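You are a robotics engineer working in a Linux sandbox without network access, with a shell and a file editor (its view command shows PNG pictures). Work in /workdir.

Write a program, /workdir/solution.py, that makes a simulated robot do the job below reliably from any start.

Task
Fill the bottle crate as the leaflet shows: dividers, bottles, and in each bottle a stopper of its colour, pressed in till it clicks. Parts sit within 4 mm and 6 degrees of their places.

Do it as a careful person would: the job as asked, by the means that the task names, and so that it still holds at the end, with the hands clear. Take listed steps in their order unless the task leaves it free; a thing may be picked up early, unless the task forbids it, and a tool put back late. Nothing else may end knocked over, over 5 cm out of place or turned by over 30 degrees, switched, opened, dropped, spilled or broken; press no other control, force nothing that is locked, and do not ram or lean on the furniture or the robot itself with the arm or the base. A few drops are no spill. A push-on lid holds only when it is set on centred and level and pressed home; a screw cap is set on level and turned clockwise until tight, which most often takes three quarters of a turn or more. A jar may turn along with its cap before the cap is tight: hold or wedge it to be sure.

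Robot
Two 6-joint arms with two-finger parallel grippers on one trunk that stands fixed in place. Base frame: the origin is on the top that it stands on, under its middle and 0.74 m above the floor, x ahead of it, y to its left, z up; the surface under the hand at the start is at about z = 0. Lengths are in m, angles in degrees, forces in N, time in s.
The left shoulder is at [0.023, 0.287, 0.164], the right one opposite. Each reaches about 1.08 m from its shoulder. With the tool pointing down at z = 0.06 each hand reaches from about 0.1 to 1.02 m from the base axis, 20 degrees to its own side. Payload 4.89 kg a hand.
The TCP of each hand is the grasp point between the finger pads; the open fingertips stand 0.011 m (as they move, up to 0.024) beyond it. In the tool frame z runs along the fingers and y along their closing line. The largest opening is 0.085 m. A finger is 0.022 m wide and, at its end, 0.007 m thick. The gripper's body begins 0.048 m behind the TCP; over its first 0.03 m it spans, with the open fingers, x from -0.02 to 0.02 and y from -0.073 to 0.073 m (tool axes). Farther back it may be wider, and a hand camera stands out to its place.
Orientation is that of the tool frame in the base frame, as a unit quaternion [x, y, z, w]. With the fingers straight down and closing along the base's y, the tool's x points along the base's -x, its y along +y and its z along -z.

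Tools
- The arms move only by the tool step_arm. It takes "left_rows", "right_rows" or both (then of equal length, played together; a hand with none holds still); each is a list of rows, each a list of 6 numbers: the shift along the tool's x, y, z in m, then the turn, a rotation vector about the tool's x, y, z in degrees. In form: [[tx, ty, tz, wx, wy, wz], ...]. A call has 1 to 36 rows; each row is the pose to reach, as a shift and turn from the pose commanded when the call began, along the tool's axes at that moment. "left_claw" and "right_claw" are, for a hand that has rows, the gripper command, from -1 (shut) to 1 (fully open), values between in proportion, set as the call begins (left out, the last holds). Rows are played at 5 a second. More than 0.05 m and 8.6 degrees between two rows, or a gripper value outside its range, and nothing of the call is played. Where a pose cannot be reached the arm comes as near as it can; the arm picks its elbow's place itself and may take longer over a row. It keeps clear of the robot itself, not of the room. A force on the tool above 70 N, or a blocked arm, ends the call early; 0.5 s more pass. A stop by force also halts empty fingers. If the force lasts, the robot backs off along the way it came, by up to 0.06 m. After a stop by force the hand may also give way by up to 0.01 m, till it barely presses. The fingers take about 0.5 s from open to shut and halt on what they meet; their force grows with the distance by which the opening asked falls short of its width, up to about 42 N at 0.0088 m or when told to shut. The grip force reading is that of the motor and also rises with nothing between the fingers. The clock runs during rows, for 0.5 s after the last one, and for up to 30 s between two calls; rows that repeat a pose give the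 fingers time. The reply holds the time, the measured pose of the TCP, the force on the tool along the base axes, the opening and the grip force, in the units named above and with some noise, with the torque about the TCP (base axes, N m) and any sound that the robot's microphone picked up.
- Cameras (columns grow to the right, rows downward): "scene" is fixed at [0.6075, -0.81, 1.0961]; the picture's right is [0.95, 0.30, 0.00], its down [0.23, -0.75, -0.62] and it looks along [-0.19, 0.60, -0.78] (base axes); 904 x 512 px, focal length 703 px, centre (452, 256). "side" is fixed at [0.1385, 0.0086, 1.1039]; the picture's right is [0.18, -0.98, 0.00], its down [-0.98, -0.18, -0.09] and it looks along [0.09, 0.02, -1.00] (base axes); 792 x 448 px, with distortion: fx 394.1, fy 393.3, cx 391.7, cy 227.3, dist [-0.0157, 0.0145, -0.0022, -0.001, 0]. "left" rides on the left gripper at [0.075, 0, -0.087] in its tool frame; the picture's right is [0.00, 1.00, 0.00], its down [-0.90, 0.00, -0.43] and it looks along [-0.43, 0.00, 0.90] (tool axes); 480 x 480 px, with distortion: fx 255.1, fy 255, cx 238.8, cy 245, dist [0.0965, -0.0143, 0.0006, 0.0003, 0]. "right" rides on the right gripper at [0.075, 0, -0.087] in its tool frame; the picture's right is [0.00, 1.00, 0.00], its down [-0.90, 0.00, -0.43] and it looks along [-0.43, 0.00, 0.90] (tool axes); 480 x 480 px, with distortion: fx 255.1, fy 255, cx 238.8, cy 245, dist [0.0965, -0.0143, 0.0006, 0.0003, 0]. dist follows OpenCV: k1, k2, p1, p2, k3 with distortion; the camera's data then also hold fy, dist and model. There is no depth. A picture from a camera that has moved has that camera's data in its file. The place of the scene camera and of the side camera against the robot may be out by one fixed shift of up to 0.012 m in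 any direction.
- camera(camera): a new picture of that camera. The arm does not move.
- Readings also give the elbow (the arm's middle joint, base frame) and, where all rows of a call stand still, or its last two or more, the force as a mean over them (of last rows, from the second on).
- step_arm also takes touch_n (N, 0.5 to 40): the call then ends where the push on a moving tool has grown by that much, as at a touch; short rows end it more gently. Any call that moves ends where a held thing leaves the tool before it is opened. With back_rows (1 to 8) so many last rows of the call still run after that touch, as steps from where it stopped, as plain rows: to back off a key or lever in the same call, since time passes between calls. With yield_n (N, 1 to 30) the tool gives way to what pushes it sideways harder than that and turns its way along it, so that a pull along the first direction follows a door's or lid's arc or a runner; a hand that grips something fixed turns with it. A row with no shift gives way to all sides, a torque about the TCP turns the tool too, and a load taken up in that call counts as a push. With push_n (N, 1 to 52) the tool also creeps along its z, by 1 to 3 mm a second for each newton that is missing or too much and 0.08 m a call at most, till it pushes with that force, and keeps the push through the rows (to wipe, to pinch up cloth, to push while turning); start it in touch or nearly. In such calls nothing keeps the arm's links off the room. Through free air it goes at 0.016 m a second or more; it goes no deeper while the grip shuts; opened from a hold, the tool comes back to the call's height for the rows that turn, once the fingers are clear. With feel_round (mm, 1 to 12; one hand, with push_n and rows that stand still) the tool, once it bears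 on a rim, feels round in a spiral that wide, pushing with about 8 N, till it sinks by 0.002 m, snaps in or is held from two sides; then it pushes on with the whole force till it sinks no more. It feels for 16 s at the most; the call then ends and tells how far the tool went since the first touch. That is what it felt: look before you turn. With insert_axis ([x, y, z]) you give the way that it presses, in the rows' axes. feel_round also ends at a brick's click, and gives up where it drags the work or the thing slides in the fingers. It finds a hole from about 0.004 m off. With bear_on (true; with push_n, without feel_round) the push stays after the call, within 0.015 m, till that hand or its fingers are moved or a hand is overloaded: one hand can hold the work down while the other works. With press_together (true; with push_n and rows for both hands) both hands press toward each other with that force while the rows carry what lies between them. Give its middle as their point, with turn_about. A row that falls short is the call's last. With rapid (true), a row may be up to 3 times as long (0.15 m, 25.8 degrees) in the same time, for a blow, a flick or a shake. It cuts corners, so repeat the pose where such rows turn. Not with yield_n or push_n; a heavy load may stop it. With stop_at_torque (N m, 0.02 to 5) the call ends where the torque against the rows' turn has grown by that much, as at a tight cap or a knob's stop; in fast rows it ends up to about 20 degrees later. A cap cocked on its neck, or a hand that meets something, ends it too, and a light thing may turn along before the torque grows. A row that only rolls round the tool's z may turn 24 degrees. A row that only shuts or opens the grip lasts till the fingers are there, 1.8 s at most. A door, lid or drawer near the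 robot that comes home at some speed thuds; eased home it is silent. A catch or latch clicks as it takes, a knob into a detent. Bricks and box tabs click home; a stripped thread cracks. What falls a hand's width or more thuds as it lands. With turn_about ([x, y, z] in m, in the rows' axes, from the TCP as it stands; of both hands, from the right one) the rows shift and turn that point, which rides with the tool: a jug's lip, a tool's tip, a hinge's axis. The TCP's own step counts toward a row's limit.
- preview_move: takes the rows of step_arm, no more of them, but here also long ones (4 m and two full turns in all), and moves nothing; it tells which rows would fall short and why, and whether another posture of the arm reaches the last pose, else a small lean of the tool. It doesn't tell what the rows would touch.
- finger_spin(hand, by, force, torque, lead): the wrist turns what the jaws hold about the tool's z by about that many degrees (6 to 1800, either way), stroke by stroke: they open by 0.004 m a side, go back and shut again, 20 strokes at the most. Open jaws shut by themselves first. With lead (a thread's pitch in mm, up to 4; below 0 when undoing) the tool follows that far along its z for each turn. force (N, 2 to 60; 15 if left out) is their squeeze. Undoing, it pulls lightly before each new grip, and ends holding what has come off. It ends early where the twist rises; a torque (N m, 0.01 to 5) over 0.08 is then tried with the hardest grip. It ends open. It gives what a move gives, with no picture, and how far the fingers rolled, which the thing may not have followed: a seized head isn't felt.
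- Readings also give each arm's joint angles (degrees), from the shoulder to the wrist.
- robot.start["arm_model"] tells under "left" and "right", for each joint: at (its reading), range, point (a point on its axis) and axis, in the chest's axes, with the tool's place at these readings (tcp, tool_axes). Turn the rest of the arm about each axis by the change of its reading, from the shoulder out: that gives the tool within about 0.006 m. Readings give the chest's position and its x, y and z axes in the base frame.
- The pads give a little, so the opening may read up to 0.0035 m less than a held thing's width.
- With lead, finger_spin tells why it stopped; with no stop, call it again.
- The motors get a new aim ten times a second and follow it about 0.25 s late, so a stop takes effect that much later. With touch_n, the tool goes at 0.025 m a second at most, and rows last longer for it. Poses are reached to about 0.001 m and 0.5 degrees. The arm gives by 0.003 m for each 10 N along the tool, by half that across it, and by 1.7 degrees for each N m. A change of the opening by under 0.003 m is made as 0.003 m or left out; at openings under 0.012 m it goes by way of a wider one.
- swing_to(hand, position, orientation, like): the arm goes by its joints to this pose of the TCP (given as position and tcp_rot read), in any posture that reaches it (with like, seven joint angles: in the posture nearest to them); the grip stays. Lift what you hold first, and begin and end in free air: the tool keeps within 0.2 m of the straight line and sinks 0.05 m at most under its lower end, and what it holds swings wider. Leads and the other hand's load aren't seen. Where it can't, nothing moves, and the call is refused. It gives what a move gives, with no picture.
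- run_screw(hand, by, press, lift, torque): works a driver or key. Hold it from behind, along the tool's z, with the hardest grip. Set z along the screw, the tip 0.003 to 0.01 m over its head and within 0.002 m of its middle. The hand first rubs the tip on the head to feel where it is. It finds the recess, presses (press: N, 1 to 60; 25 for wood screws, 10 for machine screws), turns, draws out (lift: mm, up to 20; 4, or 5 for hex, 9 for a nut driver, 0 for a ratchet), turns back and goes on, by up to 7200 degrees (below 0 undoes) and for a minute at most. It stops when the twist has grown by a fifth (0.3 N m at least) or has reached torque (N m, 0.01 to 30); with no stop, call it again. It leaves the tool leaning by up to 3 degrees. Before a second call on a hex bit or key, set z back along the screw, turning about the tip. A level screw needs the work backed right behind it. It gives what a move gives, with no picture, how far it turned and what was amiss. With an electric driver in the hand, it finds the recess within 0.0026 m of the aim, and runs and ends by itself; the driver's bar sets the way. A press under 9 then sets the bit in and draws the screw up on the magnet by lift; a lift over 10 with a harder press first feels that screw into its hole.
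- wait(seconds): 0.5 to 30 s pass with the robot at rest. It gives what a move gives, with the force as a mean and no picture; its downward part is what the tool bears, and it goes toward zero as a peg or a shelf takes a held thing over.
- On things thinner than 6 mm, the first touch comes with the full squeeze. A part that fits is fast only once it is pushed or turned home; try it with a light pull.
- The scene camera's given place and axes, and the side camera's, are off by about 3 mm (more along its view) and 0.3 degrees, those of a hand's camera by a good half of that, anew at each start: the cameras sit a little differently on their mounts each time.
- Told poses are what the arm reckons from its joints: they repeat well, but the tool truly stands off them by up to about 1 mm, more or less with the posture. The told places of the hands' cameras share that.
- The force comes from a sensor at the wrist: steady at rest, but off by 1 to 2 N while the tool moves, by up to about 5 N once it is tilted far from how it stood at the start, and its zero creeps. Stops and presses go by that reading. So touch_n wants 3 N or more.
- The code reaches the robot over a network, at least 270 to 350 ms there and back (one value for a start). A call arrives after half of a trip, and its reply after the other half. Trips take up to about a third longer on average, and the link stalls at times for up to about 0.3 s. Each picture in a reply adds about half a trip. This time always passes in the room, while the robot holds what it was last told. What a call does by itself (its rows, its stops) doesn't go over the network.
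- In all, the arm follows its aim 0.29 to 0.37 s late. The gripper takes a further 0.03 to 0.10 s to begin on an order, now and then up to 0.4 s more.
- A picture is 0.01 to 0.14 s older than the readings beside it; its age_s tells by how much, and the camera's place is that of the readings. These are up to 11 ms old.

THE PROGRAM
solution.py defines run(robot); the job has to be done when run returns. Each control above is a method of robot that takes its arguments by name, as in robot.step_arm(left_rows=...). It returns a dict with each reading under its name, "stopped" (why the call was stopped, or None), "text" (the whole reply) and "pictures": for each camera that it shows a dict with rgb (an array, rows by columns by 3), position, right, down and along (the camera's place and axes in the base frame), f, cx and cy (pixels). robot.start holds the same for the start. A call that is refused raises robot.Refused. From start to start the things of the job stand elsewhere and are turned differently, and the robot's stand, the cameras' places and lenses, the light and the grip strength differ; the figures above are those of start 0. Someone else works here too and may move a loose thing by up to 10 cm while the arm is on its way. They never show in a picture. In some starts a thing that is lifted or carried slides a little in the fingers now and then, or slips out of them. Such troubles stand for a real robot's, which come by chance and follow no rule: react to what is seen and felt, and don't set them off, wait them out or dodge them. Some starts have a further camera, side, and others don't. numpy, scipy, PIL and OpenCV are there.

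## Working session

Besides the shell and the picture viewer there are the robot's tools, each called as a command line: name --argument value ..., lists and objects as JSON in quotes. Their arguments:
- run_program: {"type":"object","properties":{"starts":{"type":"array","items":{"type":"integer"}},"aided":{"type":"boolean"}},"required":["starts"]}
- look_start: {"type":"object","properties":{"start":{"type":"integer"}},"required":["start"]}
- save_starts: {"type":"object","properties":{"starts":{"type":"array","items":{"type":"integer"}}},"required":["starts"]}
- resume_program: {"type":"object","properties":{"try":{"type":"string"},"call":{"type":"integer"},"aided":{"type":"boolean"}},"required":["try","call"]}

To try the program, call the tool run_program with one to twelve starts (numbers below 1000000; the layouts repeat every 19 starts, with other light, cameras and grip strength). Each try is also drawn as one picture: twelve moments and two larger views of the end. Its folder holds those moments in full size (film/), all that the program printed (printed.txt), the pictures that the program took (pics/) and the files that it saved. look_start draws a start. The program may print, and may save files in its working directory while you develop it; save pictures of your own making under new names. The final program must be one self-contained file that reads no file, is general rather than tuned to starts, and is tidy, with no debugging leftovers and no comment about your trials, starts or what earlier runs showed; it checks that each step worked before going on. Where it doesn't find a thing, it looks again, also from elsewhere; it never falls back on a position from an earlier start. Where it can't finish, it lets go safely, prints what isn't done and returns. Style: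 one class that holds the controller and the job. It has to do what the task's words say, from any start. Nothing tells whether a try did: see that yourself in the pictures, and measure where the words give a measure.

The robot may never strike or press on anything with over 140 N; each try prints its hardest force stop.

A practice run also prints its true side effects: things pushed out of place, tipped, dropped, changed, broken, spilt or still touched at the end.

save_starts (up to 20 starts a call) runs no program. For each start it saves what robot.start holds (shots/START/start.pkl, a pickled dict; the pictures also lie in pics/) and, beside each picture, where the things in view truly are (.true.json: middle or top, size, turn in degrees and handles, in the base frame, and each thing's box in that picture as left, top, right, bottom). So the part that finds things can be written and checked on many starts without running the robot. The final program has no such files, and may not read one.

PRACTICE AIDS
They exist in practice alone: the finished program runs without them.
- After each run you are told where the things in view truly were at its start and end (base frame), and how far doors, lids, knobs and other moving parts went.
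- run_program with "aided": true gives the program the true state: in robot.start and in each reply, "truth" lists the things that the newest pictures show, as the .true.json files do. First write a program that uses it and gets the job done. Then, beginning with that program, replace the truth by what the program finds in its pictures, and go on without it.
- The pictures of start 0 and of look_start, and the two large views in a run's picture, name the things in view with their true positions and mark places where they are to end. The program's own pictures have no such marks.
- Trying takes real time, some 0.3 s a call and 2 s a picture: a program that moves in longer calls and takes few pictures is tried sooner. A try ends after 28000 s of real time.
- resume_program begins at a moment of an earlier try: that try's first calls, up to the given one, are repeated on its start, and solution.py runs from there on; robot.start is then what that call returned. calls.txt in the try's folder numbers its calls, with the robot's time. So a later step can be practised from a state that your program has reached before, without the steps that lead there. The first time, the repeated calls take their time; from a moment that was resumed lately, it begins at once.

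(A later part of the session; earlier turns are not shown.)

run_program --starts '[42,43,44]' --aided true

```text
start 42: the program ran to its end; ended at 467 s after 188 calls; force stops 0; side effects: none; picture: runs/029_start42/film.png
truly, at the start (base frame, m): slotted divider middle [0.528, -0.208, 0.044], turned -31.0 degrees; slotted divider middle [0.499, -0.256, 0.044], turned -31.0 degrees; cream liqueur bottle middle [0.269, 0.092, 0.075], turned 120.0 degrees; cream liqueur bottle middle [0.259, 0.324, 0.075], turned -70.0 degrees; red liqueur bottle middle [0.192, 0.194, 0.075], turned -164.0 degrees; red liqueur bottle middle [0.438, 0.023, 0.075], turned 69.0 degrees; green liqueur bottle middle [0.167, 0.062, 0.075], turned -145.0 degrees; green liqueur bottle middle [0.389, 0.149, 0.075], turned -64.0 degrees; cream stopper middle [0.016, -0.124, 0.015], turned -173.0 degrees; cream stopper middle [0.476, -0.05, 0.015], turned -23.0 degrees; red stopper middle [0.123, -0.059, 0.015], turned 2.0 degrees; red stopper middle [0.405, -0.375, 0.015], turned 117.0 degrees; green stopper middle [0.374, -0.238, 0.015], turned -119.0 degrees; green stopper middle [0.149, -0.325, 0.015], turned -97.0 degrees; leaflet middle [0.619, 0.125, 0.133], turned -89.0 degrees; divider rack middle [0.514, -0.232, 0.013], turned -31.0 degrees
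truly, at the end (base frame, m): slotted divider middle [0.308, -0.031, 0.04], turned 1.0 degrees; slotted divider middle [0.309, -0.093, 0.04], turned 2.0 degrees; cream liqueur bottle middle [0.269, 0.092, 0.075], turned 120.0 degrees; cream liqueur bottle middle [0.259, 0.324, 0.075], turned -70.0 degrees; red liqueur bottle middle [0.192, 0.194, 0.075], turned -164.0 degrees; red liqueur bottle middle [0.438, 0.023, 0.075], turned 69.0 degrees; green liqueur bottle middle [0.167, 0.062, 0.075], turned -145.0 degrees; green liqueur bottle middle [0.389, 0.149, 0.075], turned -64.0 degrees; cream stopper middle [0.016, -0.124, 0.015], turned -173.0 degrees; cream stopper middle [0.476, -0.05, 0.015], turned -23.0 degrees; red stopper middle [0.123, -0.059, 0.015], turned 2.0 degrees; red stopper middle [0.405, -0.375, 0.015], turned 117.0 degrees; green stopper middle [0.374, -0.238, 0.015], turned -119.0 degrees; green stopper middle [0.149, -0.325, 0.015], turned -97.0 degrees; bottle crate middle [0.308, -0.062, 0.035], turned -89.0 degrees; divider rack middle [0.511, -0.236, 0.013], turned -31.0 degrees

start 43: the program ran to its end; ended at 135 s after 65 calls; force stops 0; side effects: none; picture: runs/029_start43/film.png
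truly, at the start (base frame, m): slotted divider middle [0.486, -0.009, 0.044], turned -11.0 degrees; slotted divider middle [0.476, -0.064, 0.044], turned -11.0 degrees; cream liqueur bottle middle [0.364, 0.39, 0.075], turned 64.0 degrees; cream liqueur bottle middle [0.354, 0.579, 0.075], turned 93.0 degrees; red liqueur bottle middle [0.505, 0.426, 0.075], turned 169.0 degrees; red liqueur bottle middle [0.207, 0.612, 0.075], turned 30.0 degrees; green liqueur bottle middle [0.327, 0.483, 0.075], turned 71.0 degrees; green liqueur bottle middle [0.446, 0.547, 0.075], turned 138.0 degrees; cream stopper middle [0.196, -0.125, 0.015], turned -36.0 degrees; cream stopper middle [0.144, 0.158, 0.015], turned 93.0 degrees; red stopper middle [0.483, -0.167, 0.015], turned -87.0 degrees; red stopper middle [0.236, 0.202, 0.015], turned -153.0 degrees; green stopper middle [0.484, 0.121, 0.015], turned 5.0 degrees; green stopper middle [0.35, 0.041, 0.015], turned 24.0 degrees; divider rack middle [0.481, -0.036, 0.013], turned -11.0 degrees; bottle crate middle [0.36, 0.19, 0.035], turned -90.0 degrees
truly, at the end (base frame, m): slotted divider middle [0.363, 0.22, 0.04], turned 0.0 degrees; slotted divider middle [0.363, 0.158, 0.04], turned 0.0 degrees; cream liqueur bottle middle [0.364, 0.39, 0.075], turned 64.0 degrees; cream liqueur bottle middle [0.354, 0.579, 0.075], turned 93.0 degrees; red liqueur bottle middle [0.505, 0.426, 0.075], turned 169.0 degrees; red liqueur bottle middle [0.207, 0.612, 0.075], turned 30.0 degrees; green liqueur bottle middle [0.327, 0.483, 0.075], turned 71.0 degrees; green liqueur bottle middle [0.446, 0.547, 0.075], turned 138.0 degrees; cream stopper middle [0.196, -0.125, 0.015], turned -36.0 degrees; cream stopper middle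 [0.144, 0.158, 0.015], turned 93.0 degrees; red stopper middle [0.483, -0.167, 0.015], turned -87.0 degrees; red stopper middle [0.236, 0.202, 0.015], turned -153.0 degrees; green stopper middle [0.484, 0.121, 0.015], turned 5.0 degrees; green stopper middle [0.35, 0.041, 0.015], turned 24.0 degrees; bottle crate middle [0.363, 0.189, 0.035], turned -90.0 degrees; leaflet middle [0.649, 0.309, 0.133], turned -90.0 degrees

start 44: the program ran to its end; ended at 259 s after 120 calls; force stops 0; side effects: none; picture: runs/029_start44/film.png
truly, at the start (base frame, m): slotted divider middle [0.469, -0.242, 0.044], turned -1.0 degrees; slotted divider middle [0.468, -0.298, 0.044], turned -1.0 degrees; cream liqueur bottle middle [0.451, 0.023, 0.075], turned 23.0 degrees; cream liqueur bottle middle [0.364, 0.107, 0.075], turned 115.0 degrees; red liqueur bottle middle [0.257, 0.2, 0.075], turned -90.0 degrees; red liqueur bottle middle [0.425, 0.304, 0.075], turned 136.0 degrees; green liqueur bottle middle [0.218, 0.279, 0.075], turned 162.0 degrees; green liqueur bottle middle [0.155, -0.034, 0.075], turned 8.0 degrees; cream stopper middle [0.218, -0.504, 0.015], turned 51.0 degrees; cream stopper middle [0.46, -0.051, 0.015], turned -83.0 degrees; red stopper middle [0.399, -0.396, 0.015], turned -75.0 degrees; red stopper middle [0.111, -0.278, 0.015], turned 30.0 degrees; green stopper middle [0.084, -0.182, 0.015], turned -126.0 degrees; green stopper middle [0.364, -0.325, 0.015], turned -129.0 degrees; divider rack middle [0.468, -0.27, 0.013], turned -1.0 degrees; leaflet middle [0.608, 0.127, 0.133], turned -88.0 degrees
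truly, at the end (base frame, m): slotted divider middle [0.307, -0.031, 0.04], turned -1.0 degrees; slotted divider middle [0.306, -0.093, 0.04], turned -1.0 degrees; cream liqueur bottle middle [0.451, 0.023, 0.075], turned 23.0 degrees; cream liqueur bottle middle [0.364, 0.107, 0.075], turned 115.0 degrees; red liqueur bottle middle [0.257, 0.2, 0.075], turned -90.0 degrees; red liqueur bottle middle [0.425, 0.304, 0.075], turned 136.0 degrees; green liqueur bottle middle [0.218, 0.279, 0.075], turned 162.0 degrees; green liqueur bottle middle [0.155, -0.034, 0.075], turned 8.0 degrees; cream stopper middle [0.218, -0.504, 0.015], turned 51.0 degrees; cream stopper middle [0.46, -0.051, 0.015], turned -83.0 degrees; red stopper middle [0.399, -0.396, 0.015], turned -75.0 degrees; red stopper middle [0.111, -0.278, 0.015], turned 30.0 degrees; green stopper middle [0.084, -0.182, 0.015], turned -126.0 degrees; green stopper middle [0.364, -0.325, 0.015], turned -129.0 degrees; bottle crate middle [0.306, -0.062, 0.035], turned -90.0 degrees; leaflet middle [0.608, 0.127, 0.133], turned -88.0 degrees
```

```bash
cd /workdir && ./sumup 029; wc -l src/*.py; ./story runs/029_start42 "" 900 | head -120
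```

```text
== 029_start42 snaps 0 thuds 0 leant 0 puts 1 END t 466.1 cpu 20 Not done: cream bottle, cream bottle, red bottle, red bottle, green bottle, green bottle, 
      5    the divider stopped 62 mm above its seat.
== 029_start43 snaps 0 thuds 0 leant 0 puts 0 END t 135.3 cpu 12 Not done: cream bottle, cream bottle, red bottle, red bottle, green bottle, green bottle, 
== 029_start44 snaps 0 thuds 0 leant 0 puts 1 END t 258.7 cpu 14 Not done: cream bottle, cream bottle, red bottle, red bottle, green bottle, green bottle, 
      3    the divider stopped 42 mm above its seat.
   163 src/00_head.py
   470 src/10_arm.py
    97 src/20_view.py
    37 src/25_colour.py
   311 src/30_find.py
   197 src/35_fit.py
   159 src/40_survey.py
   529 src/50_job.py
     4 src/90_run.py
    57 src/dev_collect.py
    53 src/dev_common.py
    42 src/dev_div_only.py
    18 src/dev_drag_tail.py
    18 src/dev_drop_tail.py
    17 src/dev_dropdiv_tail.py
    10 src/dev_ext_only.py
    15 src/dev_housing_only.py
    11 src/dev_lean_tail.py
    23 src/dev_probe.py
    34 src/dev_real_only.py
    12 src/dev_tilt_tail.py
    87 src/dev_truth.py
    39 src/dev_truth_only.py
  2403 total
divider None:  Prd0 ins !divider stopped 62 mm above. ins ins => True
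divider None:  Prd0 ins !divider stopped 62 mm above. ins !divider stopped 62 mm above. ins !divider stopped 62 mm above. put Pld0 ins !divider stopped 62 mm above. ins => True
Not done: cream bottle, cream bottle, red bottle, red bottle, green bottle, green bottle, cream stopper, cream stopper, red stopper, red stopper, green stopper, green stopper.
END t 466.1 cpu 20
```

```bash
cd /workdir && cat src/00_head.py src/10_arm.py
```

```text
"""Fills the liqueur crate as its leaflet shows: dividers, bottles, stoppers."""
import collections
import functools
import itertools
import re
from types import SimpleNamespace

import cv2
import numpy as np
from scipy import ndimage
from scipy.optimize import least_squares
from scipy.spatial.transform import Rotation


class CrateFiller:
    """Controller and job. Lengths are in m, angles in degrees, poses are 4 x 4 matrices.

    The hand cameras keep a map of the things on the table. Each part is measured from close by before
    it is taken, and again together with its seat before it goes in by touch. A step that does not work
    out raises RuntimeError; the job then looks again and retries.

    The records that are passed around:
        thing   an entry of the map: kind, colour and pose; packed once it sits in the crate, askew if
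                it has fallen and may rest in any pose
        view    a picture of a hand's camera, with the pose of its lens
        load    what a hand holds: the thing, the hold, and grip, the thing's pose in the tool frame
        seat    a step of the leaflet: a sort of part and its pose in the crate
        target  a pose in the base frame at which a part can be set down
        option  a short track of tool poses for one hand, with its cost
    """

    HANDS = ("left", "right")

    # The arm's links.
    SHOULDER_HEIGHT, UPPER_ARM, FOREARM = 0.164, 0.425, 0.392
    WRIST_SIDE, WRIST_LINK, WRIST_TO_TCP = 0.134, 0.1, 0.242
    FULL_OPENING = 0.085

    # Angles of shoulder and elbow that hold the hand high over the table.
    HIGH_POSTURES = ((0, 85), (-20, 100), (-12, 70), (15, 45), (-38, 105), (-20, 50))

    # The light side face of a finger's pad in the tool frame, with the fingers fully open.
    PAD_Y, PAD_Z = (0.044, 0.0491), (-0.0268, 0.0069)

    # The parts. Round ones are given as (radius, height) from the foot up.
    CRATE = np.array([0.204, 0.142, 0.07])
    CRATE_FLOOR, CRATE_WALL, CELL_PITCH = 0.008, 0.012, 0.062
    DIVIDER = np.array([0.127, 0.006, 0.064])
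    RACK = np.array([0.1, 0.096, 0.026])
    RACK_FLOOR = 0.012
    BLOCK = np.array([0.17, 0.118, 0.02])
    LEAFLET = np.array([0.42, 0.186, 0.265])
    BOTTLE_BODY = ((0.0238, 0), (0.025, 0.003), (0.025, 0.088), (0.0244, 0.0955), (0.0222, 0.103),
                   (0.0195, 0.109), (0.0153, 0.1142))
    BOTTLE_NECK = ((0.013, 0.117), (0.0147, 0.142), (0.0142, 0.15))
    BOTTLE_MOUTH = ((0.0088, 0.15),)
    STOPPER_HEAD = ((0.015, 0.014), (0.015, 0.0278), (0.0135, 0.03))
    STOPPER_SHANK = ((0.0075, 0), (0.009, 0.002), (0.009, 0.014))
    STOPPER_LYING_TILT, STOPPER_SEAT = 62, 0.136

    # The table's brown as log(g^2 / (r b)) and log(r / b) / 2, before a camera's own cast is known.
    TABLE_TONE = (-0.14, 0.23)
    PALE = {"wood", "cream", "milk", "paper"}

    # Where a part is tried, in mm along the tool's x and y, until it finds its seat.
    ACROSS_GROOVE = ((0, 0), (0, 1.3), (0, -1.3), (0, 2.4), (0, -2.4))
    ROUND_MOUTH = ((0, 0), (2, 0), (-2, 0), (0, 2), (0, -2), (4, 0), (-4, 0))

    # The leaflet's columns from left to right, which is also the order of its steps.
    COLUMNS = ("cream", "red", "green")

    # The sorts of parts, as kind and colour. There are two of each.
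    PARTS = (("divider", None), *itertools.product(("bottle", "stopper"), COLUMNS))

    # The things on the table, from the smallest up.
    KINDS = ("stopper", "divider", "bottle", "rack", "block", "crate", "leaflet")

    def __init__(self, robot):
        self.robot = robot
        self.state = robot.start
        model = robot.start["arm_model"]
        self.foot = {h: np.array(model[h]["point"][0]) * [1, 1, 0] for h in self.HANDS}
        self.mirror = {"left": np.array([1.0, -1, 1]), "right": np.ones(3)}
        self.joint_range = {h: np.delete(model[h]["range"], 2, axis=0).T for h in self.HANDS}
        self.aim = {h: self.measured(h) for h in self.HANDS}
        self.told_mount = {h: np.linalg.solve(self.aim[h], self.lens_pose(robot.start["pictures"][h]))
                           for h in self.HANDS}
        self.mount = dict(self.told_mount)
        self.rays = {h: self.rays_of(robot.start["pictures"][h]) for h in self.HANDS}
        self.mount_trust = dict.fromkeys(self.HANDS, 0.7)
        self.held = dict.fromkeys(self.HANDS)
        self.random = np.random.default_rng(0)
        self.things = []
        self.surveyed = False
        self.fallen = set()
        self.lost = None
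        self.crate_frame = self.pose(yaw=-90)
        self.table_tones = {h: [] for h in self.HANDS}
        self.serial = itertools.count()
        self.clicks = 0
        self.last_pose = None
        self.failed_poses = []
        self.hold_uses = collections.Counter()
        self.cells = np.stack(np.meshgrid(np.arange(0, 0.85, 0.02), np.arange(-0.8, 0.9, 0.02), [0.02],
                                          indexing="ij"), axis=-1)[:, :, 0]
        self.unseen = np.ones(self.cells.shape[:2])
        self.table_votes = np.zeros((2, *self.unseen.shape))
        self.table_edges = np.zeros((2, 2))
        self.walls = np.max([self.arm_extent(h) for h in self.HANDS], axis=0) + 0.03

    # ------------------------------------------------------------------ poses

    @staticmethod
    def pose(position=(0, 0, 0), yaw=0.0, pitch=0.0):
        """A frame turned about z by yaw, then about its own y by pitch."""
        frame = np.eye(4)
        frame[:3, :3] = Rotation.from_euler("ZY", [yaw, pitch], degrees=True).as_matrix()
        frame[:3, 3] = position
        return frame

    @classmethod
    def tool_pose(cls, position, yaw=0.0, lean=0.0):
        """The tool pointing down; with lean above 0 its fingers swing to the camera's side."""
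        return cls.pose(position, yaw, 180 + lean)

    @classmethod
    def raised(cls, frame, height):
        return cls.pose((0, 0, height)) @ frame

    @classmethod
    def backed_off(cls, frame, distance):
        return frame @ cls.pose((0, 0, -distance))

    @staticmethod
    def apply(frame, points):
        return np.asarray(points, float) @ frame[:3, :3].T + frame[:3, 3]

    @staticmethod
    def offset(start, end):
        """Shift and rotation vector that lead from one pose to another, in the first one's axes."""
        step = np.linalg.solve(start, end)
        return np.r_[step[:3, 3], Rotation.from_matrix(step[:3, :3]).as_rotvec(degrees=True)]

    @staticmethod
    def displaced(frame, offset):
        step = np.eye(4)
        step[:3, :3] = Rotation.from_rotvec(offset[3:], degrees=True).as_matrix()
        step[:3, 3] = offset[:3]
        return frame @ step

    @classmethod
    def between(cls, start, end, shares):
        offset = cls.offset(start, end)
        return np.array([cls.displaced(start, offset * share) for share in shares])

    @staticmethod
    def yaw_of(frame):
        return np.degrees(np.arctan2(-frame[0, 1], frame[1, 1]))

    @staticmethod
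    def tilt_of(frame):
        return np.degrees(np.arccos(np.clip(frame[..., 2, 2], -1, 1)))

    # ------------------------------------------------------------------ kinematics

    def joints_for(self, hand, poses):
        """Joint angles (elbow up) for a stack of tool poses; NaN where out of reach."""
        poses = np.reshape(poses, (-1, 4, 4))
        mirror = self.mirror[hand]
        tool_x, tool_z = poses[:, :3, 0] * mirror, poses[:, :3, 2] * mirror
        wrist = (poses[:, :3, 3] - self.foot[hand]) * mirror - self.WRIST_TO_TCP * tool_z
        with np.errstate(invalid="ignore"):
            pan = (np.arctan2(wrist[:, 1], wrist[:, 0])
                   - np.arcsin(self.WRIST_SIDE / np.hypot(wrist[:, 0], wrist[:, 1])))
            out = np.c_[np.cos(pan), np.sin(pan), 0 * pan]
            side = np.c_[-np.sin(pan), np.cos(pan), 0 * pan]
            link = np.cross(tool_z, side)
            link /= np.linalg.norm(link, axis=1, keepdims=True)
            end = wrist - self.WRIST_LINK * link
            far, high = np.sum(end * out, 1), end[:, 2] - self.SHOULDER_HEIGHT
            upper, fore = self.UPPER_ARM, self.FOREARM
            elbow = np.arccos((far ** 2 + high ** 2 - upper ** 2 - fore ** 2) / (2 * upper * fore))
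            lift = np.arctan2(far, high) - np.arctan2(fore * np.sin(elbow),
                                                      upper + fore * np.cos(elbow))
            bend = lift + elbow - np.arctan2(-link[:, 2], np.sum(link * out, 1))
            swing = np.arccos(np.sum(tool_z * side, 1))
            roll = np.arctan2(np.sum(tool_x * np.cross(link, tool_z), 1), -np.sum(tool_x * link, 1))
            joints = np.degrees(np.c_[pan, lift, elbow, bend, swing, roll])
            low, high = self.joint_range[hand]
            usable = np.all((joints > low + 3) & (joints < high - 3), axis=1)
            usable &= (np.abs(joints[:, 2] - 80) < 68) & (np.abs(joints[:, 4] - 90) < 68)
        joints[~usable] = np.nan
        return joints

    def skeleton(self, hand, joints):
        """Tool poses, and the links as (start, end, radius), for a stack of joint angles."""
        pan, lift, elbow, bend, swing, roll = np.radians(np.reshape(joints, (-1, 6))).T[..., None]
        mirror, up = self.mirror[hand], np.array([0, 0, 1.0])
        out = np.c_[np.cos(pan), np.sin(pan), 0 * pan] * mirror
        side = np.c_[-np.sin(pan), np.cos(pan), 0 * pan] * mirror
        foot = self.foot[hand] + 0 * out
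        shoulder = foot + self.SHOULDER_HEIGHT * up
        knee = shoulder + self.UPPER_ARM * (np.sin(lift) * out + np.cos(lift) * up)
        end = knee + self.FOREARM * (np.sin(lift + elbow) * out + np.cos(lift + elbow) * up)
        pitch = lift + elbow - bend
        link = np.cos(pitch) * out - np.sin(pitch) * up
        below = -np.sin(pitch) * out - np.cos(pitch) * up
        tool_z = np.sin(swing) * below + np.cos(swing) * side
        across = np.sin(swing) * side - np.cos(swing) * below
        tool_x = np.sin(roll) * across - np.cos(roll) * link
        corner = end + self.WRIST_SIDE * side
        wrist = corner + self.WRIST_LINK * link
        poses = np.tile(np.eye(4), (len(out), 1, 1))
        poses[:, :3] = np.stack([tool_x, np.cross(tool_z, tool_x), tool_z,
                                 wrist + self.WRIST_TO_TCP * tool_z], axis=2)
        links = [(foot + 0.03 * up, shoulder, 0.068),
                 (shoulder, shoulder + 0.156 * side, 0.07),
                 (shoulder + 0.138 * side, knee + 0.138 * side, 0.055),
                 (knee + 0.02 * side, knee + 0.15 * side, 0.064),
                 (knee + 0.007 * side, end + 0.007 * side, 0.046),
                 (end - 0.015 * side, corner, 0.047),
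                 (corner - 0.02 * link, wrist, 0.047),
                 (wrist - 0.02 * tool_z, wrist + 0.1 * tool_z, 0.045)]
        return poses, links

    def measured(self, hand):
        frame = self.pose(self.state[hand + "_position"])
        frame[:3, :3] = Rotation.from_quat(self.state[hand + "_tcp_rot"]).as_matrix()
        return frame

    def joints(self, hand):
        return np.delete(self.state[hand + "_joint angles"], 2).astype(float)

    def opening(self, hand):
        return self.state[hand + "_gripper_width"]

    @staticmethod
    def fingertip(opening):
        """How far the fingertips stand beyond the TCP at this opening."""
        return 0.024 - 0.057 * (1 - np.sqrt(1 - ((opening / 2 - 0.005) / 0.057) ** 2))

    # ------------------------------------------------------------------ clearance

    @classmethod
    def gripper_spheres(cls, opening):
        """The gripper with its camera as rows of x, y, z and radius, in the tool frame."""
        tip, half = cls.fingertip(opening), opening / 2
        spheres = [(0, 0, z, 0.04) for z in (-0.105, -0.135)]
        spheres += [(0, y, -0.071, 0.024) for y in (-0.02, 0, 0.02)]
        spheres += [(0.08, y, -0.094, 0.021) for y in (-0.012, 0.012)]
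        spheres += [(-0.044, y, z, 0.02) for y in (-0.015, 0.015) for z in (-0.087, -0.108)]
        for s in (-1, 1):
            spheres += [(x, s * (half + r), tip - z, r) for x in (-0.0075, 0, 0.0075)
                        for z, r in ((0.0035, 0.004), (0.011, 0.0048), (0.02, 0.006), (0.03, 0.007))]
            spheres += [(x, s * (half + y), tip - 0.046, 0.012)
                        for x in (-0.008, 0.008) for y in (0.008, 0.021)]
            spheres += [(0, s * (half / 2 + 0.035), tip / 2 - 0.058, 0.02),
                        (0, s * 0.053, -0.085, 0.02)]
        return np.array(spheres)

    @staticmethod
    def part_spheres(thing):
        """A part as spheres in its own frame."""
        if thing.kind == "bottle":
            return np.array([(0, 0, z, 0.025) for z in (0.025, 0.05, 0.07, 0.09)]
                            + [(x, y, 0.008, 0.008) for x in (-0.012, 0.012) for y in (-0.012, 0.012)]
                            + [(0, 0, 0.137, 0.016)])
        if thing.kind == "stopper":
            return np.array([(0, 0, 0.009, 0.009), (0, 0, 0.02, 0.015)])
        return np.array([(x, 0, z, 0.004) for x in np.linspace(-0.06, 0.06, 7)
                         for z in (0.004, 0.032, 0.06)])

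    def solids_of(self, thing):
        """A thing as rounded boxes: (frame, half sizes, radius)."""
        def box(size):
            return [(thing.pose @ self.pose((0, 0, size[2] / 2)), size / 2, 0)]

        def rod(low, high, radius):
            return thing.pose @ self.pose((0, 0, (low + high) / 2)), (0, 0, (high - low) / 2), radius

        if thing.kind == "bottle":
            return [rod(0.015, 0.09, 0.026), rod(0.11, 0.144, 0.016)]
        if thing.kind == "stopper":
            return [rod(0.009, 0.015, 0.009),
                    (thing.pose @ self.pose((0, 0, 0.022)), (0.005, 0.005, 0), 0.0105)]
        if thing.kind == "leaflet":
            length, depth, height = self.LEAFLET
            slope = self.pose((0, 0, height / 2), 90, -np.degrees(np.arctan2(height, depth)))
            return [(thing.pose @ slope, (np.hypot(depth, height) / 2, length / 2, 0), 0.004),
                    (thing.pose @ self.pose((0, depth / 4, 0.06)), (length / 2, depth / 4, 0.06), 0)]
        return box({"crate": self.CRATE, "divider": self.DIVIDER,
                    "rack": self.RACK, "block": self.BLOCK}[thing.kind])

    def fixed_solids(self):
        """The mast between the two arms: its foot, its plate, its leaning rod and its head."""
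        return [(self.pose((0, 0, 0.02)), (0.02, 0.02, 0.03), 0.035),
                (self.pose((-0.02, 0, 0.1)), (0.092, 0.03, 0.017), 0.003),
                (self.pose((-0.107, 0, 0.55), 0, -13.4), (0, 0, 0.47), 0.028),
                (self.pose((-0.13, 0, 0.9)), (0, 0, 0.2), 0.12)]

    def arm_spheres(self, hand, joints, opening, load=None):
        """Spheres that cover the links and those that cover gripper and load, and the links."""
        poses, links = self.skeleton(hand, joints)
        body = []
        for start, end, radius in links[1:]:
            count = int(np.linalg.norm(end[0] - start[0]) / 0.045) + 2
            centres = np.linspace(start, end, count, axis=1)
< truncated lines 308-360 >
...s=1)
        centres, radii = spheres[..., :3], spheres[..., 3]
        gaps = [np.min(self.walls - centres[..., :2] - radii[..., None], axis=(1, 2)),
                np.min(centres[..., 2] - radii, axis=1) + 0.008]
        gaps.append(np.min(self.room_at(centres, (*ignore, load and load.thing)) - radii, axis=1))
        front = np.concatenate([body[:, -8:], tool], axis=1)
        gaps += [self.gap_to_link(front, *link) - 0.02 for link in links[:3]]
        gaps += [self.gap_to_link(tool, *link) - 0.004 for link in links[4:6]]
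        second = self.other(hand)
        frames, far_links = self.skeleton(second, self.joints(second) if other is True or other is None
                                          else other)
        tcp, axis = frames[:, :3, 3], frames[:, :3, 2]
        far_links.append((tcp - 0.03 * axis, tcp - 0.09 * axis, 0.1))
        if self.held[second]:
            far_links.append((tcp, (frames @ self.held[second].grip)[:, :3, 3], 0.035))
        gaps += [self.gap_to_link(spheres, *link) - 0.012
                 for link in far_links[:1 if other is None else None]]
        result[usable] = np.min(gaps, axis=0)
        return result

    def can_swing(self, hand, pans, load=None):
        """Which of these angles the shoulder gets to without sweeping through a tall thing."""
        every = np.arange(-180, 181)
        start, end, radius = self.skeleton(hand, every[:, None] * np.eye(6)[0])[1][1]
        room = self.room_at(np.linspace(start, end, 8), [load and load.thing]).min(axis=0) - radius
        now = self.joints(hand)[0]
        blocked = every[room < min(0.006, np.interp(now, every, room) - 0.001)]
        low, high = max(blocked[blocked < now], default=-180), min(blocked[blocked > now], default=180)
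        return (pans > low) & (pans < high)

    def other(self, hand):
        return self.HANDS[1 - self.HANDS.index(hand)]

    # ------------------------------------------------------------------ paths

    @staticmethod
    def joint_line(start, end, step=2.0):
        span = np.max(np.abs(end - start) * [1, 1, 1, 0.5, 0.5, 0.25])
        return np.linspace(start, end, int(span / step) + 2)

    def find_path(self, hand, start, goal, **scene):
        """Corners of a free path in joint space, or None. A bottle stays upright on it."""
        load = scene.get("load")
        ends = self.clearance(hand, [start, goal], **scene)
        if ends[1] < 0:
            return None
        needs = np.minimum(ends - 0.002, 0.02)

        def free(a, b):
            line = self.joint_line(a, b)
            poses = self.skeleton(hand, line)[0]
            usable = np.all(np.abs(self.joints_for(hand, poses) - line) < 1, axis=1)
            if not usable[-1] or not usable[np.argmax(usable):].all():
                return False
            if load is not None and load.thing.kind == "bottle":
                tilts = self.tilt_of(poses @ load.grip)
                if tilts.max() > max(10, tilts[0] + 1, tilts[-1] + 1):
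                    return False
            away = np.linalg.norm(poses[:, None, :3, 3] - tips, axis=2)
            wanted = np.minimum(0.02, np.min(needs + 0.1 * np.maximum(away - 0.03, 0), axis=1))
            return np.all(self.clearance(hand, line, **scene) >= wanted)

        first, last = self.skeleton(hand, [start, goal])[0]
        tips = np.array([first[:3, 3], last[:3, 3]])
        if free(start, goal):
            return [start, goal]
        for height in np.arange(max(tips[:, 2]), 0.5, 0.035):
            a, b = self.joints_for(hand, [self.raised(p, height - p[2, 3]) for p in (first, last)])
            if not np.isnan(a + b).any() and free(a, b) and free(start, a) and free(b, goal):
                return [start, a, b, goal]
        trees = [[[start]], [[goal]]]
        for _ in range(250):
            via = self.random_posture(hand, start, goal)
            if self.clearance(hand, via, **scene)[0] < 0.02:
                continue
            joined = []
            for tree in trees:
                nearest = sorted(tree, key=lambda path: np.abs(path[-1] - via)[:3].sum())[:2]
                branch = next((path for path in [tree[0]] + nearest[:len(tree) - 1]
                               if free(path[-1], via)), None)
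                if branch is not None:
                    tree.append(branch + [via])
                    joined.append(branch)
            if len(joined) == 2:
                return joined[0] + [via] + joined[1][::-1]
        return None

    def random_posture(self, hand, start, goal):
        """A posture near one of the two given ones, or a high one between them."""
        share = np.clip(self.random.uniform(-0.5, 1.5), 0, 1)
        near = start + share * (goal - start)
        via = near + self.random.normal(size=6) * [20, 15, 20, 0, 0, 40] * self.random.uniform(0.2, 1.3)
        if self.random.uniform() < 0.4:
            via[1:3] = self.random.choice(self.HIGH_POSTURES)
        low, high = self.joint_range[hand]
        via = np.clip(via, low + 4, high - 4)
        via[3] += via[1] + via[2] - near[1] - near[2]
        return via

    # ------------------------------------------------------------------ moving

    def play(self, hand, poses, opening=None, **options):
        """Moves the tool through the poses, one a row. Returns why it stopped, or None."""
        stopped = None
        while len(poses) and not stopped:
            rows = np.array([self.offset(self.aim[hand], pose) for pose in poses[:36]])
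            count = np.argmax(np.r_[np.linalg.norm(rows[:, 3:], axis=1) > 170, True])
            part, poses = poses[:count], poses[count:]
            call = {hand + "_rows": rows[:count].tolist()}
            if opening is not None:
                call[hand + "_claw"] = float(np.clip(2 * opening / self.FULL_OPENING - 1, -1, 1))
            self.state = self.robot.step_arm(**call, **options)
            stopped = self.state["stopped"]
            self.clicks += bool(re.search(r"heard:.*(snap|click)", self.state["text"]))
            strayed = np.linalg.norm(self.offset(part[-1], self.measured(hand))[:3]) > 0.0025
            self.aim[hand] = self.measured(hand) if stopped or strayed else part[-1]
        load = self.held[hand]
        if load and self.opening(hand) < 0.6 * load.hold.width:
            load.thing.pose = self.aim[hand] @ load.grip
            self.lose(hand, load, "slipped out of the fingers")
        return stopped

    def lose(self, hand, load, how):
        """Notes that a part has fallen, and ends the present step."""
        self.held[hand], self.lost = None, (hand, load)
        self.fallen.add((load.thing.kind, load.thing.colour))
        self.forget(load.thing)
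        raise RuntimeError(f"the {load.thing.kind} {how}")

    def move(self, hand, goal, stride=0.025, **options):
        """A straight move that starts and ends gently."""
        offset = self.offset(self.aim[hand], goal)
        count = int(1.5 * max(np.linalg.norm(offset[:3]) / stride, np.linalg.norm(offset[3:]) / 8)) + 1
        t = np.arange(1, count + 1) / count
        return self.play(hand, self.between(self.aim[hand], goal, t * t * (3 - 2 * t)), **options)

    def feel(self, hand, goals, stride, touch):
        """A slow move to a pose, or through several, that ends at a touch. Returns the way left."""
        corners, poses = [self.aim[hand], *np.reshape(goals, (-1, 4, 4))], []
        for start, end in zip(corners, corners[1:]):
            count = int(np.linalg.norm(self.offset(start, end) / [1, 1, 1, 600, 600, 600]) / stride) + 1
            poses += list(self.between(start, end, np.arange(1, count + 1) / count))
        stopped = self.play(hand, poses, touch_n=touch)
        return np.linalg.norm(self.offset(self.aim[hand], corners[-1])[:3]) if stopped else 0

    def set_fingers(self, hand, opening):
        self.play(hand, [self.aim[hand]] * 3, opening)

    def accepts(self, hand, path):
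        """Whether the robot's own check lets the arm go along a path."""
        line = np.concatenate([self.joint_line(a, b) for a, b in zip(path, path[1:])])
        picks = np.unique(np.linspace(0, len(line) - 1, 36).astype(int))
        rows = np.array([self.offset(self.aim[hand], p) for p in self.skeleton(hand, line[picks])[0]])
        for before, turn in zip(rows[:, 3:], rows[1:, 3:]):
            if np.linalg.norm(turn - before) > 180:
                turn -= 360 * self.unit(turn)
        try:
            return "fall short" not in self.robot.preview_move(**{hand + "_rows": rows.tolist()})["text"]
        except self.robot.Refused:
            return False

    def follow(self, hand, path, opening=None):
        """Plays a path that is given by its corners in joint space."""
        stride = 0.03 if self.held[hand] else 0.045
        poses = []
        for start, end in zip(path, path[1:]):
            fine = self.skeleton(hand, np.linspace(start, end, 121))[0]
            shift = np.linalg.norm(np.diff(fine[:, :3, 3], axis=0), axis=1)
            turn = Rotation.from_matrix(fine[:-1, :3, :3].transpose(0, 2, 1) @ fine[1:, :3, :3])
            rows = np.r_[0, np.cumsum(np.maximum(shift / stride, np.degrees(turn.magnitude()) / 7.5))]
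            if rows[-1] > 0.01:
                pace = np.r_[0.35, 0.7, np.ones(max(int(np.ceil(rows[-1] - 2.1)), 0)), 0.7, 0.35]
                shares = np.interp(np.cumsum(pace) / pace.sum(), rows / rows[-1], np.linspace(0, 1, 121))
                poses += list(self.skeleton(hand, start + shares[:, None] * (end - start))[0])
        if not poses:
            poses = [self.aim[hand]] * (opening is not None)
        if not poses:
            return
        stopped = self.play(hand, poses, opening)
        if stopped or np.linalg.norm(self.measured(hand)[:3, 3] - poses[-1][:3, 3]) > 0.006:
            raise RuntimeError(f"the {hand} arm did not get where it was sent: {stopped}")

    def posture(self, hand):
        """The joint angles of the pose last commanded."""
        joints = self.joints_for(hand, self.aim[hand])[0]
        return self.joints(hand) if np.isnan(joints[0]) else joints

    def rest_postures(self, hand):
        """Postures with the hand high up, those nearest to the present one first."""
        now = self.posture(hand)
        postures = np.array([(pan, lift, elbow, lift + elbow, 90, np.clip(now[5], -150, 150))
                             for pan in range(-150, 121, 15)
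                             for lift, elbow in self.HIGH_POSTURES])
        postures = postures[self.can_swing(hand, postures[:, 0])]
        postures = postures[self.clearance(hand, postures, other=None) > 0.015]
        return postures[np.argsort(np.abs(postures - now)[:, :3] @ [1, 0.5, 0.25])]

    def room_for(self, hand, joints, **scene):
        """A path that takes the other arm clear of these postures, or None."""
        second = self.other(hand)
        alone = np.minimum(self.clearance(hand, joints, other=None, **scene), 0.025)

        def gaps(posture):
            return self.clearance(hand, joints, other=posture, **scene)

        def lets_pass(posture):
            return np.all(gaps(posture) >= np.minimum(alone, 0.001))

        now = self.posture(second)
        lack = np.max(alone - gaps(now))
        if lack > 0:
            postures = self.rest_postures(second)
            postures = postures[self.clearance(second, postures) > 0.015]
            lacks = np.array([np.max(alone - gaps(posture)) for posture in postures])
            for index in np.argsort(np.ceil(np.maximum(lacks, 0) / 0.005), kind="stable")[:4]:
                if lacks[index] < lack and lets_pass(postures[index]):
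                    path = self.find_path(second, now, postures[index])
                    if path and self.accepts(second, path):
                        return path
        return [now] if lets_pass(now) else None

    def rate(self, hand, tracks, **scene):
        """The cost of each track, a row of tool poses: lower with more room, infinite if blocked."""
        count, length = tracks.shape[:2]
        joints = self.joints_for(hand, tracks)
        joints[~self.can_swing(hand, joints[:, 0], scene.get("load"))] = np.nan
        gaps = self.clearance(hand, joints, other=None, **scene).reshape(count, length).min(axis=1)
        costs = (np.abs(joints[::length] - self.posture(hand)) @ [2, 1, 1, 1, 1, 1.5]) / 1000
        costs += 1.5 * np.clip(1 - gaps / 0.025, 0, 1) ** 2 + (180 - self.tilt_of(tracks[:, -1])) / 60
        for failed_hand, failed in self.failed_poses:
            alike = np.linalg.norm((tracks[:, 0] - failed)[:, :3] * [1, 1, 1, 10], axis=(1, 2)) < 0.5
            costs += alike * (failed_hand == hand)
        return np.where(gaps > 0.003, costs, np.inf)

    @staticmethod
    def option(hand, track, cost, opening=None, ignore=(), onward=None, **more):
        """Something that a hand could go and do.

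        track: the tool poses that it takes. opening: that of the fingers, if it is to change.
        ignore: the things that it may touch there. onward: the pose to which it goes afterwards.
        """
        return SimpleNamespace(hand=hand, track=track, cost=cost, opening=opening, ignore=ignore,
                               onward=track[0] if onward is None else onward, **more)

    def go_to_best(self, options):
        """Takes a hand to the start of the cheapest option's track that has a free path.

        The other arm makes room if it has to. Returns that option, or None.
        """
        effort = dict.fromkeys(self.HANDS, 0)
        for option in sorted(options, key=lambda o: o.cost):
            hand, opening, ignore = option.hand, option.opening, option.ignore
            if np.isinf(option.cost) or effort[hand] >= 48:
                continue
            start, track = self.posture(hand), self.joints_for(hand, option.track)
            scene = dict(opening=opening, load=self.held[hand])
            least_room = self.room_for(hand, np.r_[[start], track], ignore=ignore, **scene)
            alone = least_room and self.find_path(hand, start, track[0], other=None, **scene)
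            effort[hand] += 8 if least_room else 1
            if not alone:
                continue
            way = np.concatenate([*(self.joint_line(a, b, 8) for a, b in zip(alone, alone[1:])), track])
            onward = self.joints_for(hand, option.onward)[0]
            for needed in (np.r_[way, self.joint_line(track[0], onward, 8)], way, None):
                room = least_room if needed is None else self.room_for(hand, needed, ignore=ignore, **scene)
                path = room and self.find_path(hand, start, track[0], other=room[-1], **scene)
                if path:
                    self.follow(self.other(hand), room)
                    if not self.accepts(hand, [*path, track[-1]]):
                        break
                    self.last_pose = hand, option.track[0]
                    self.follow(hand, path, opening)
                    return option
        return None
```

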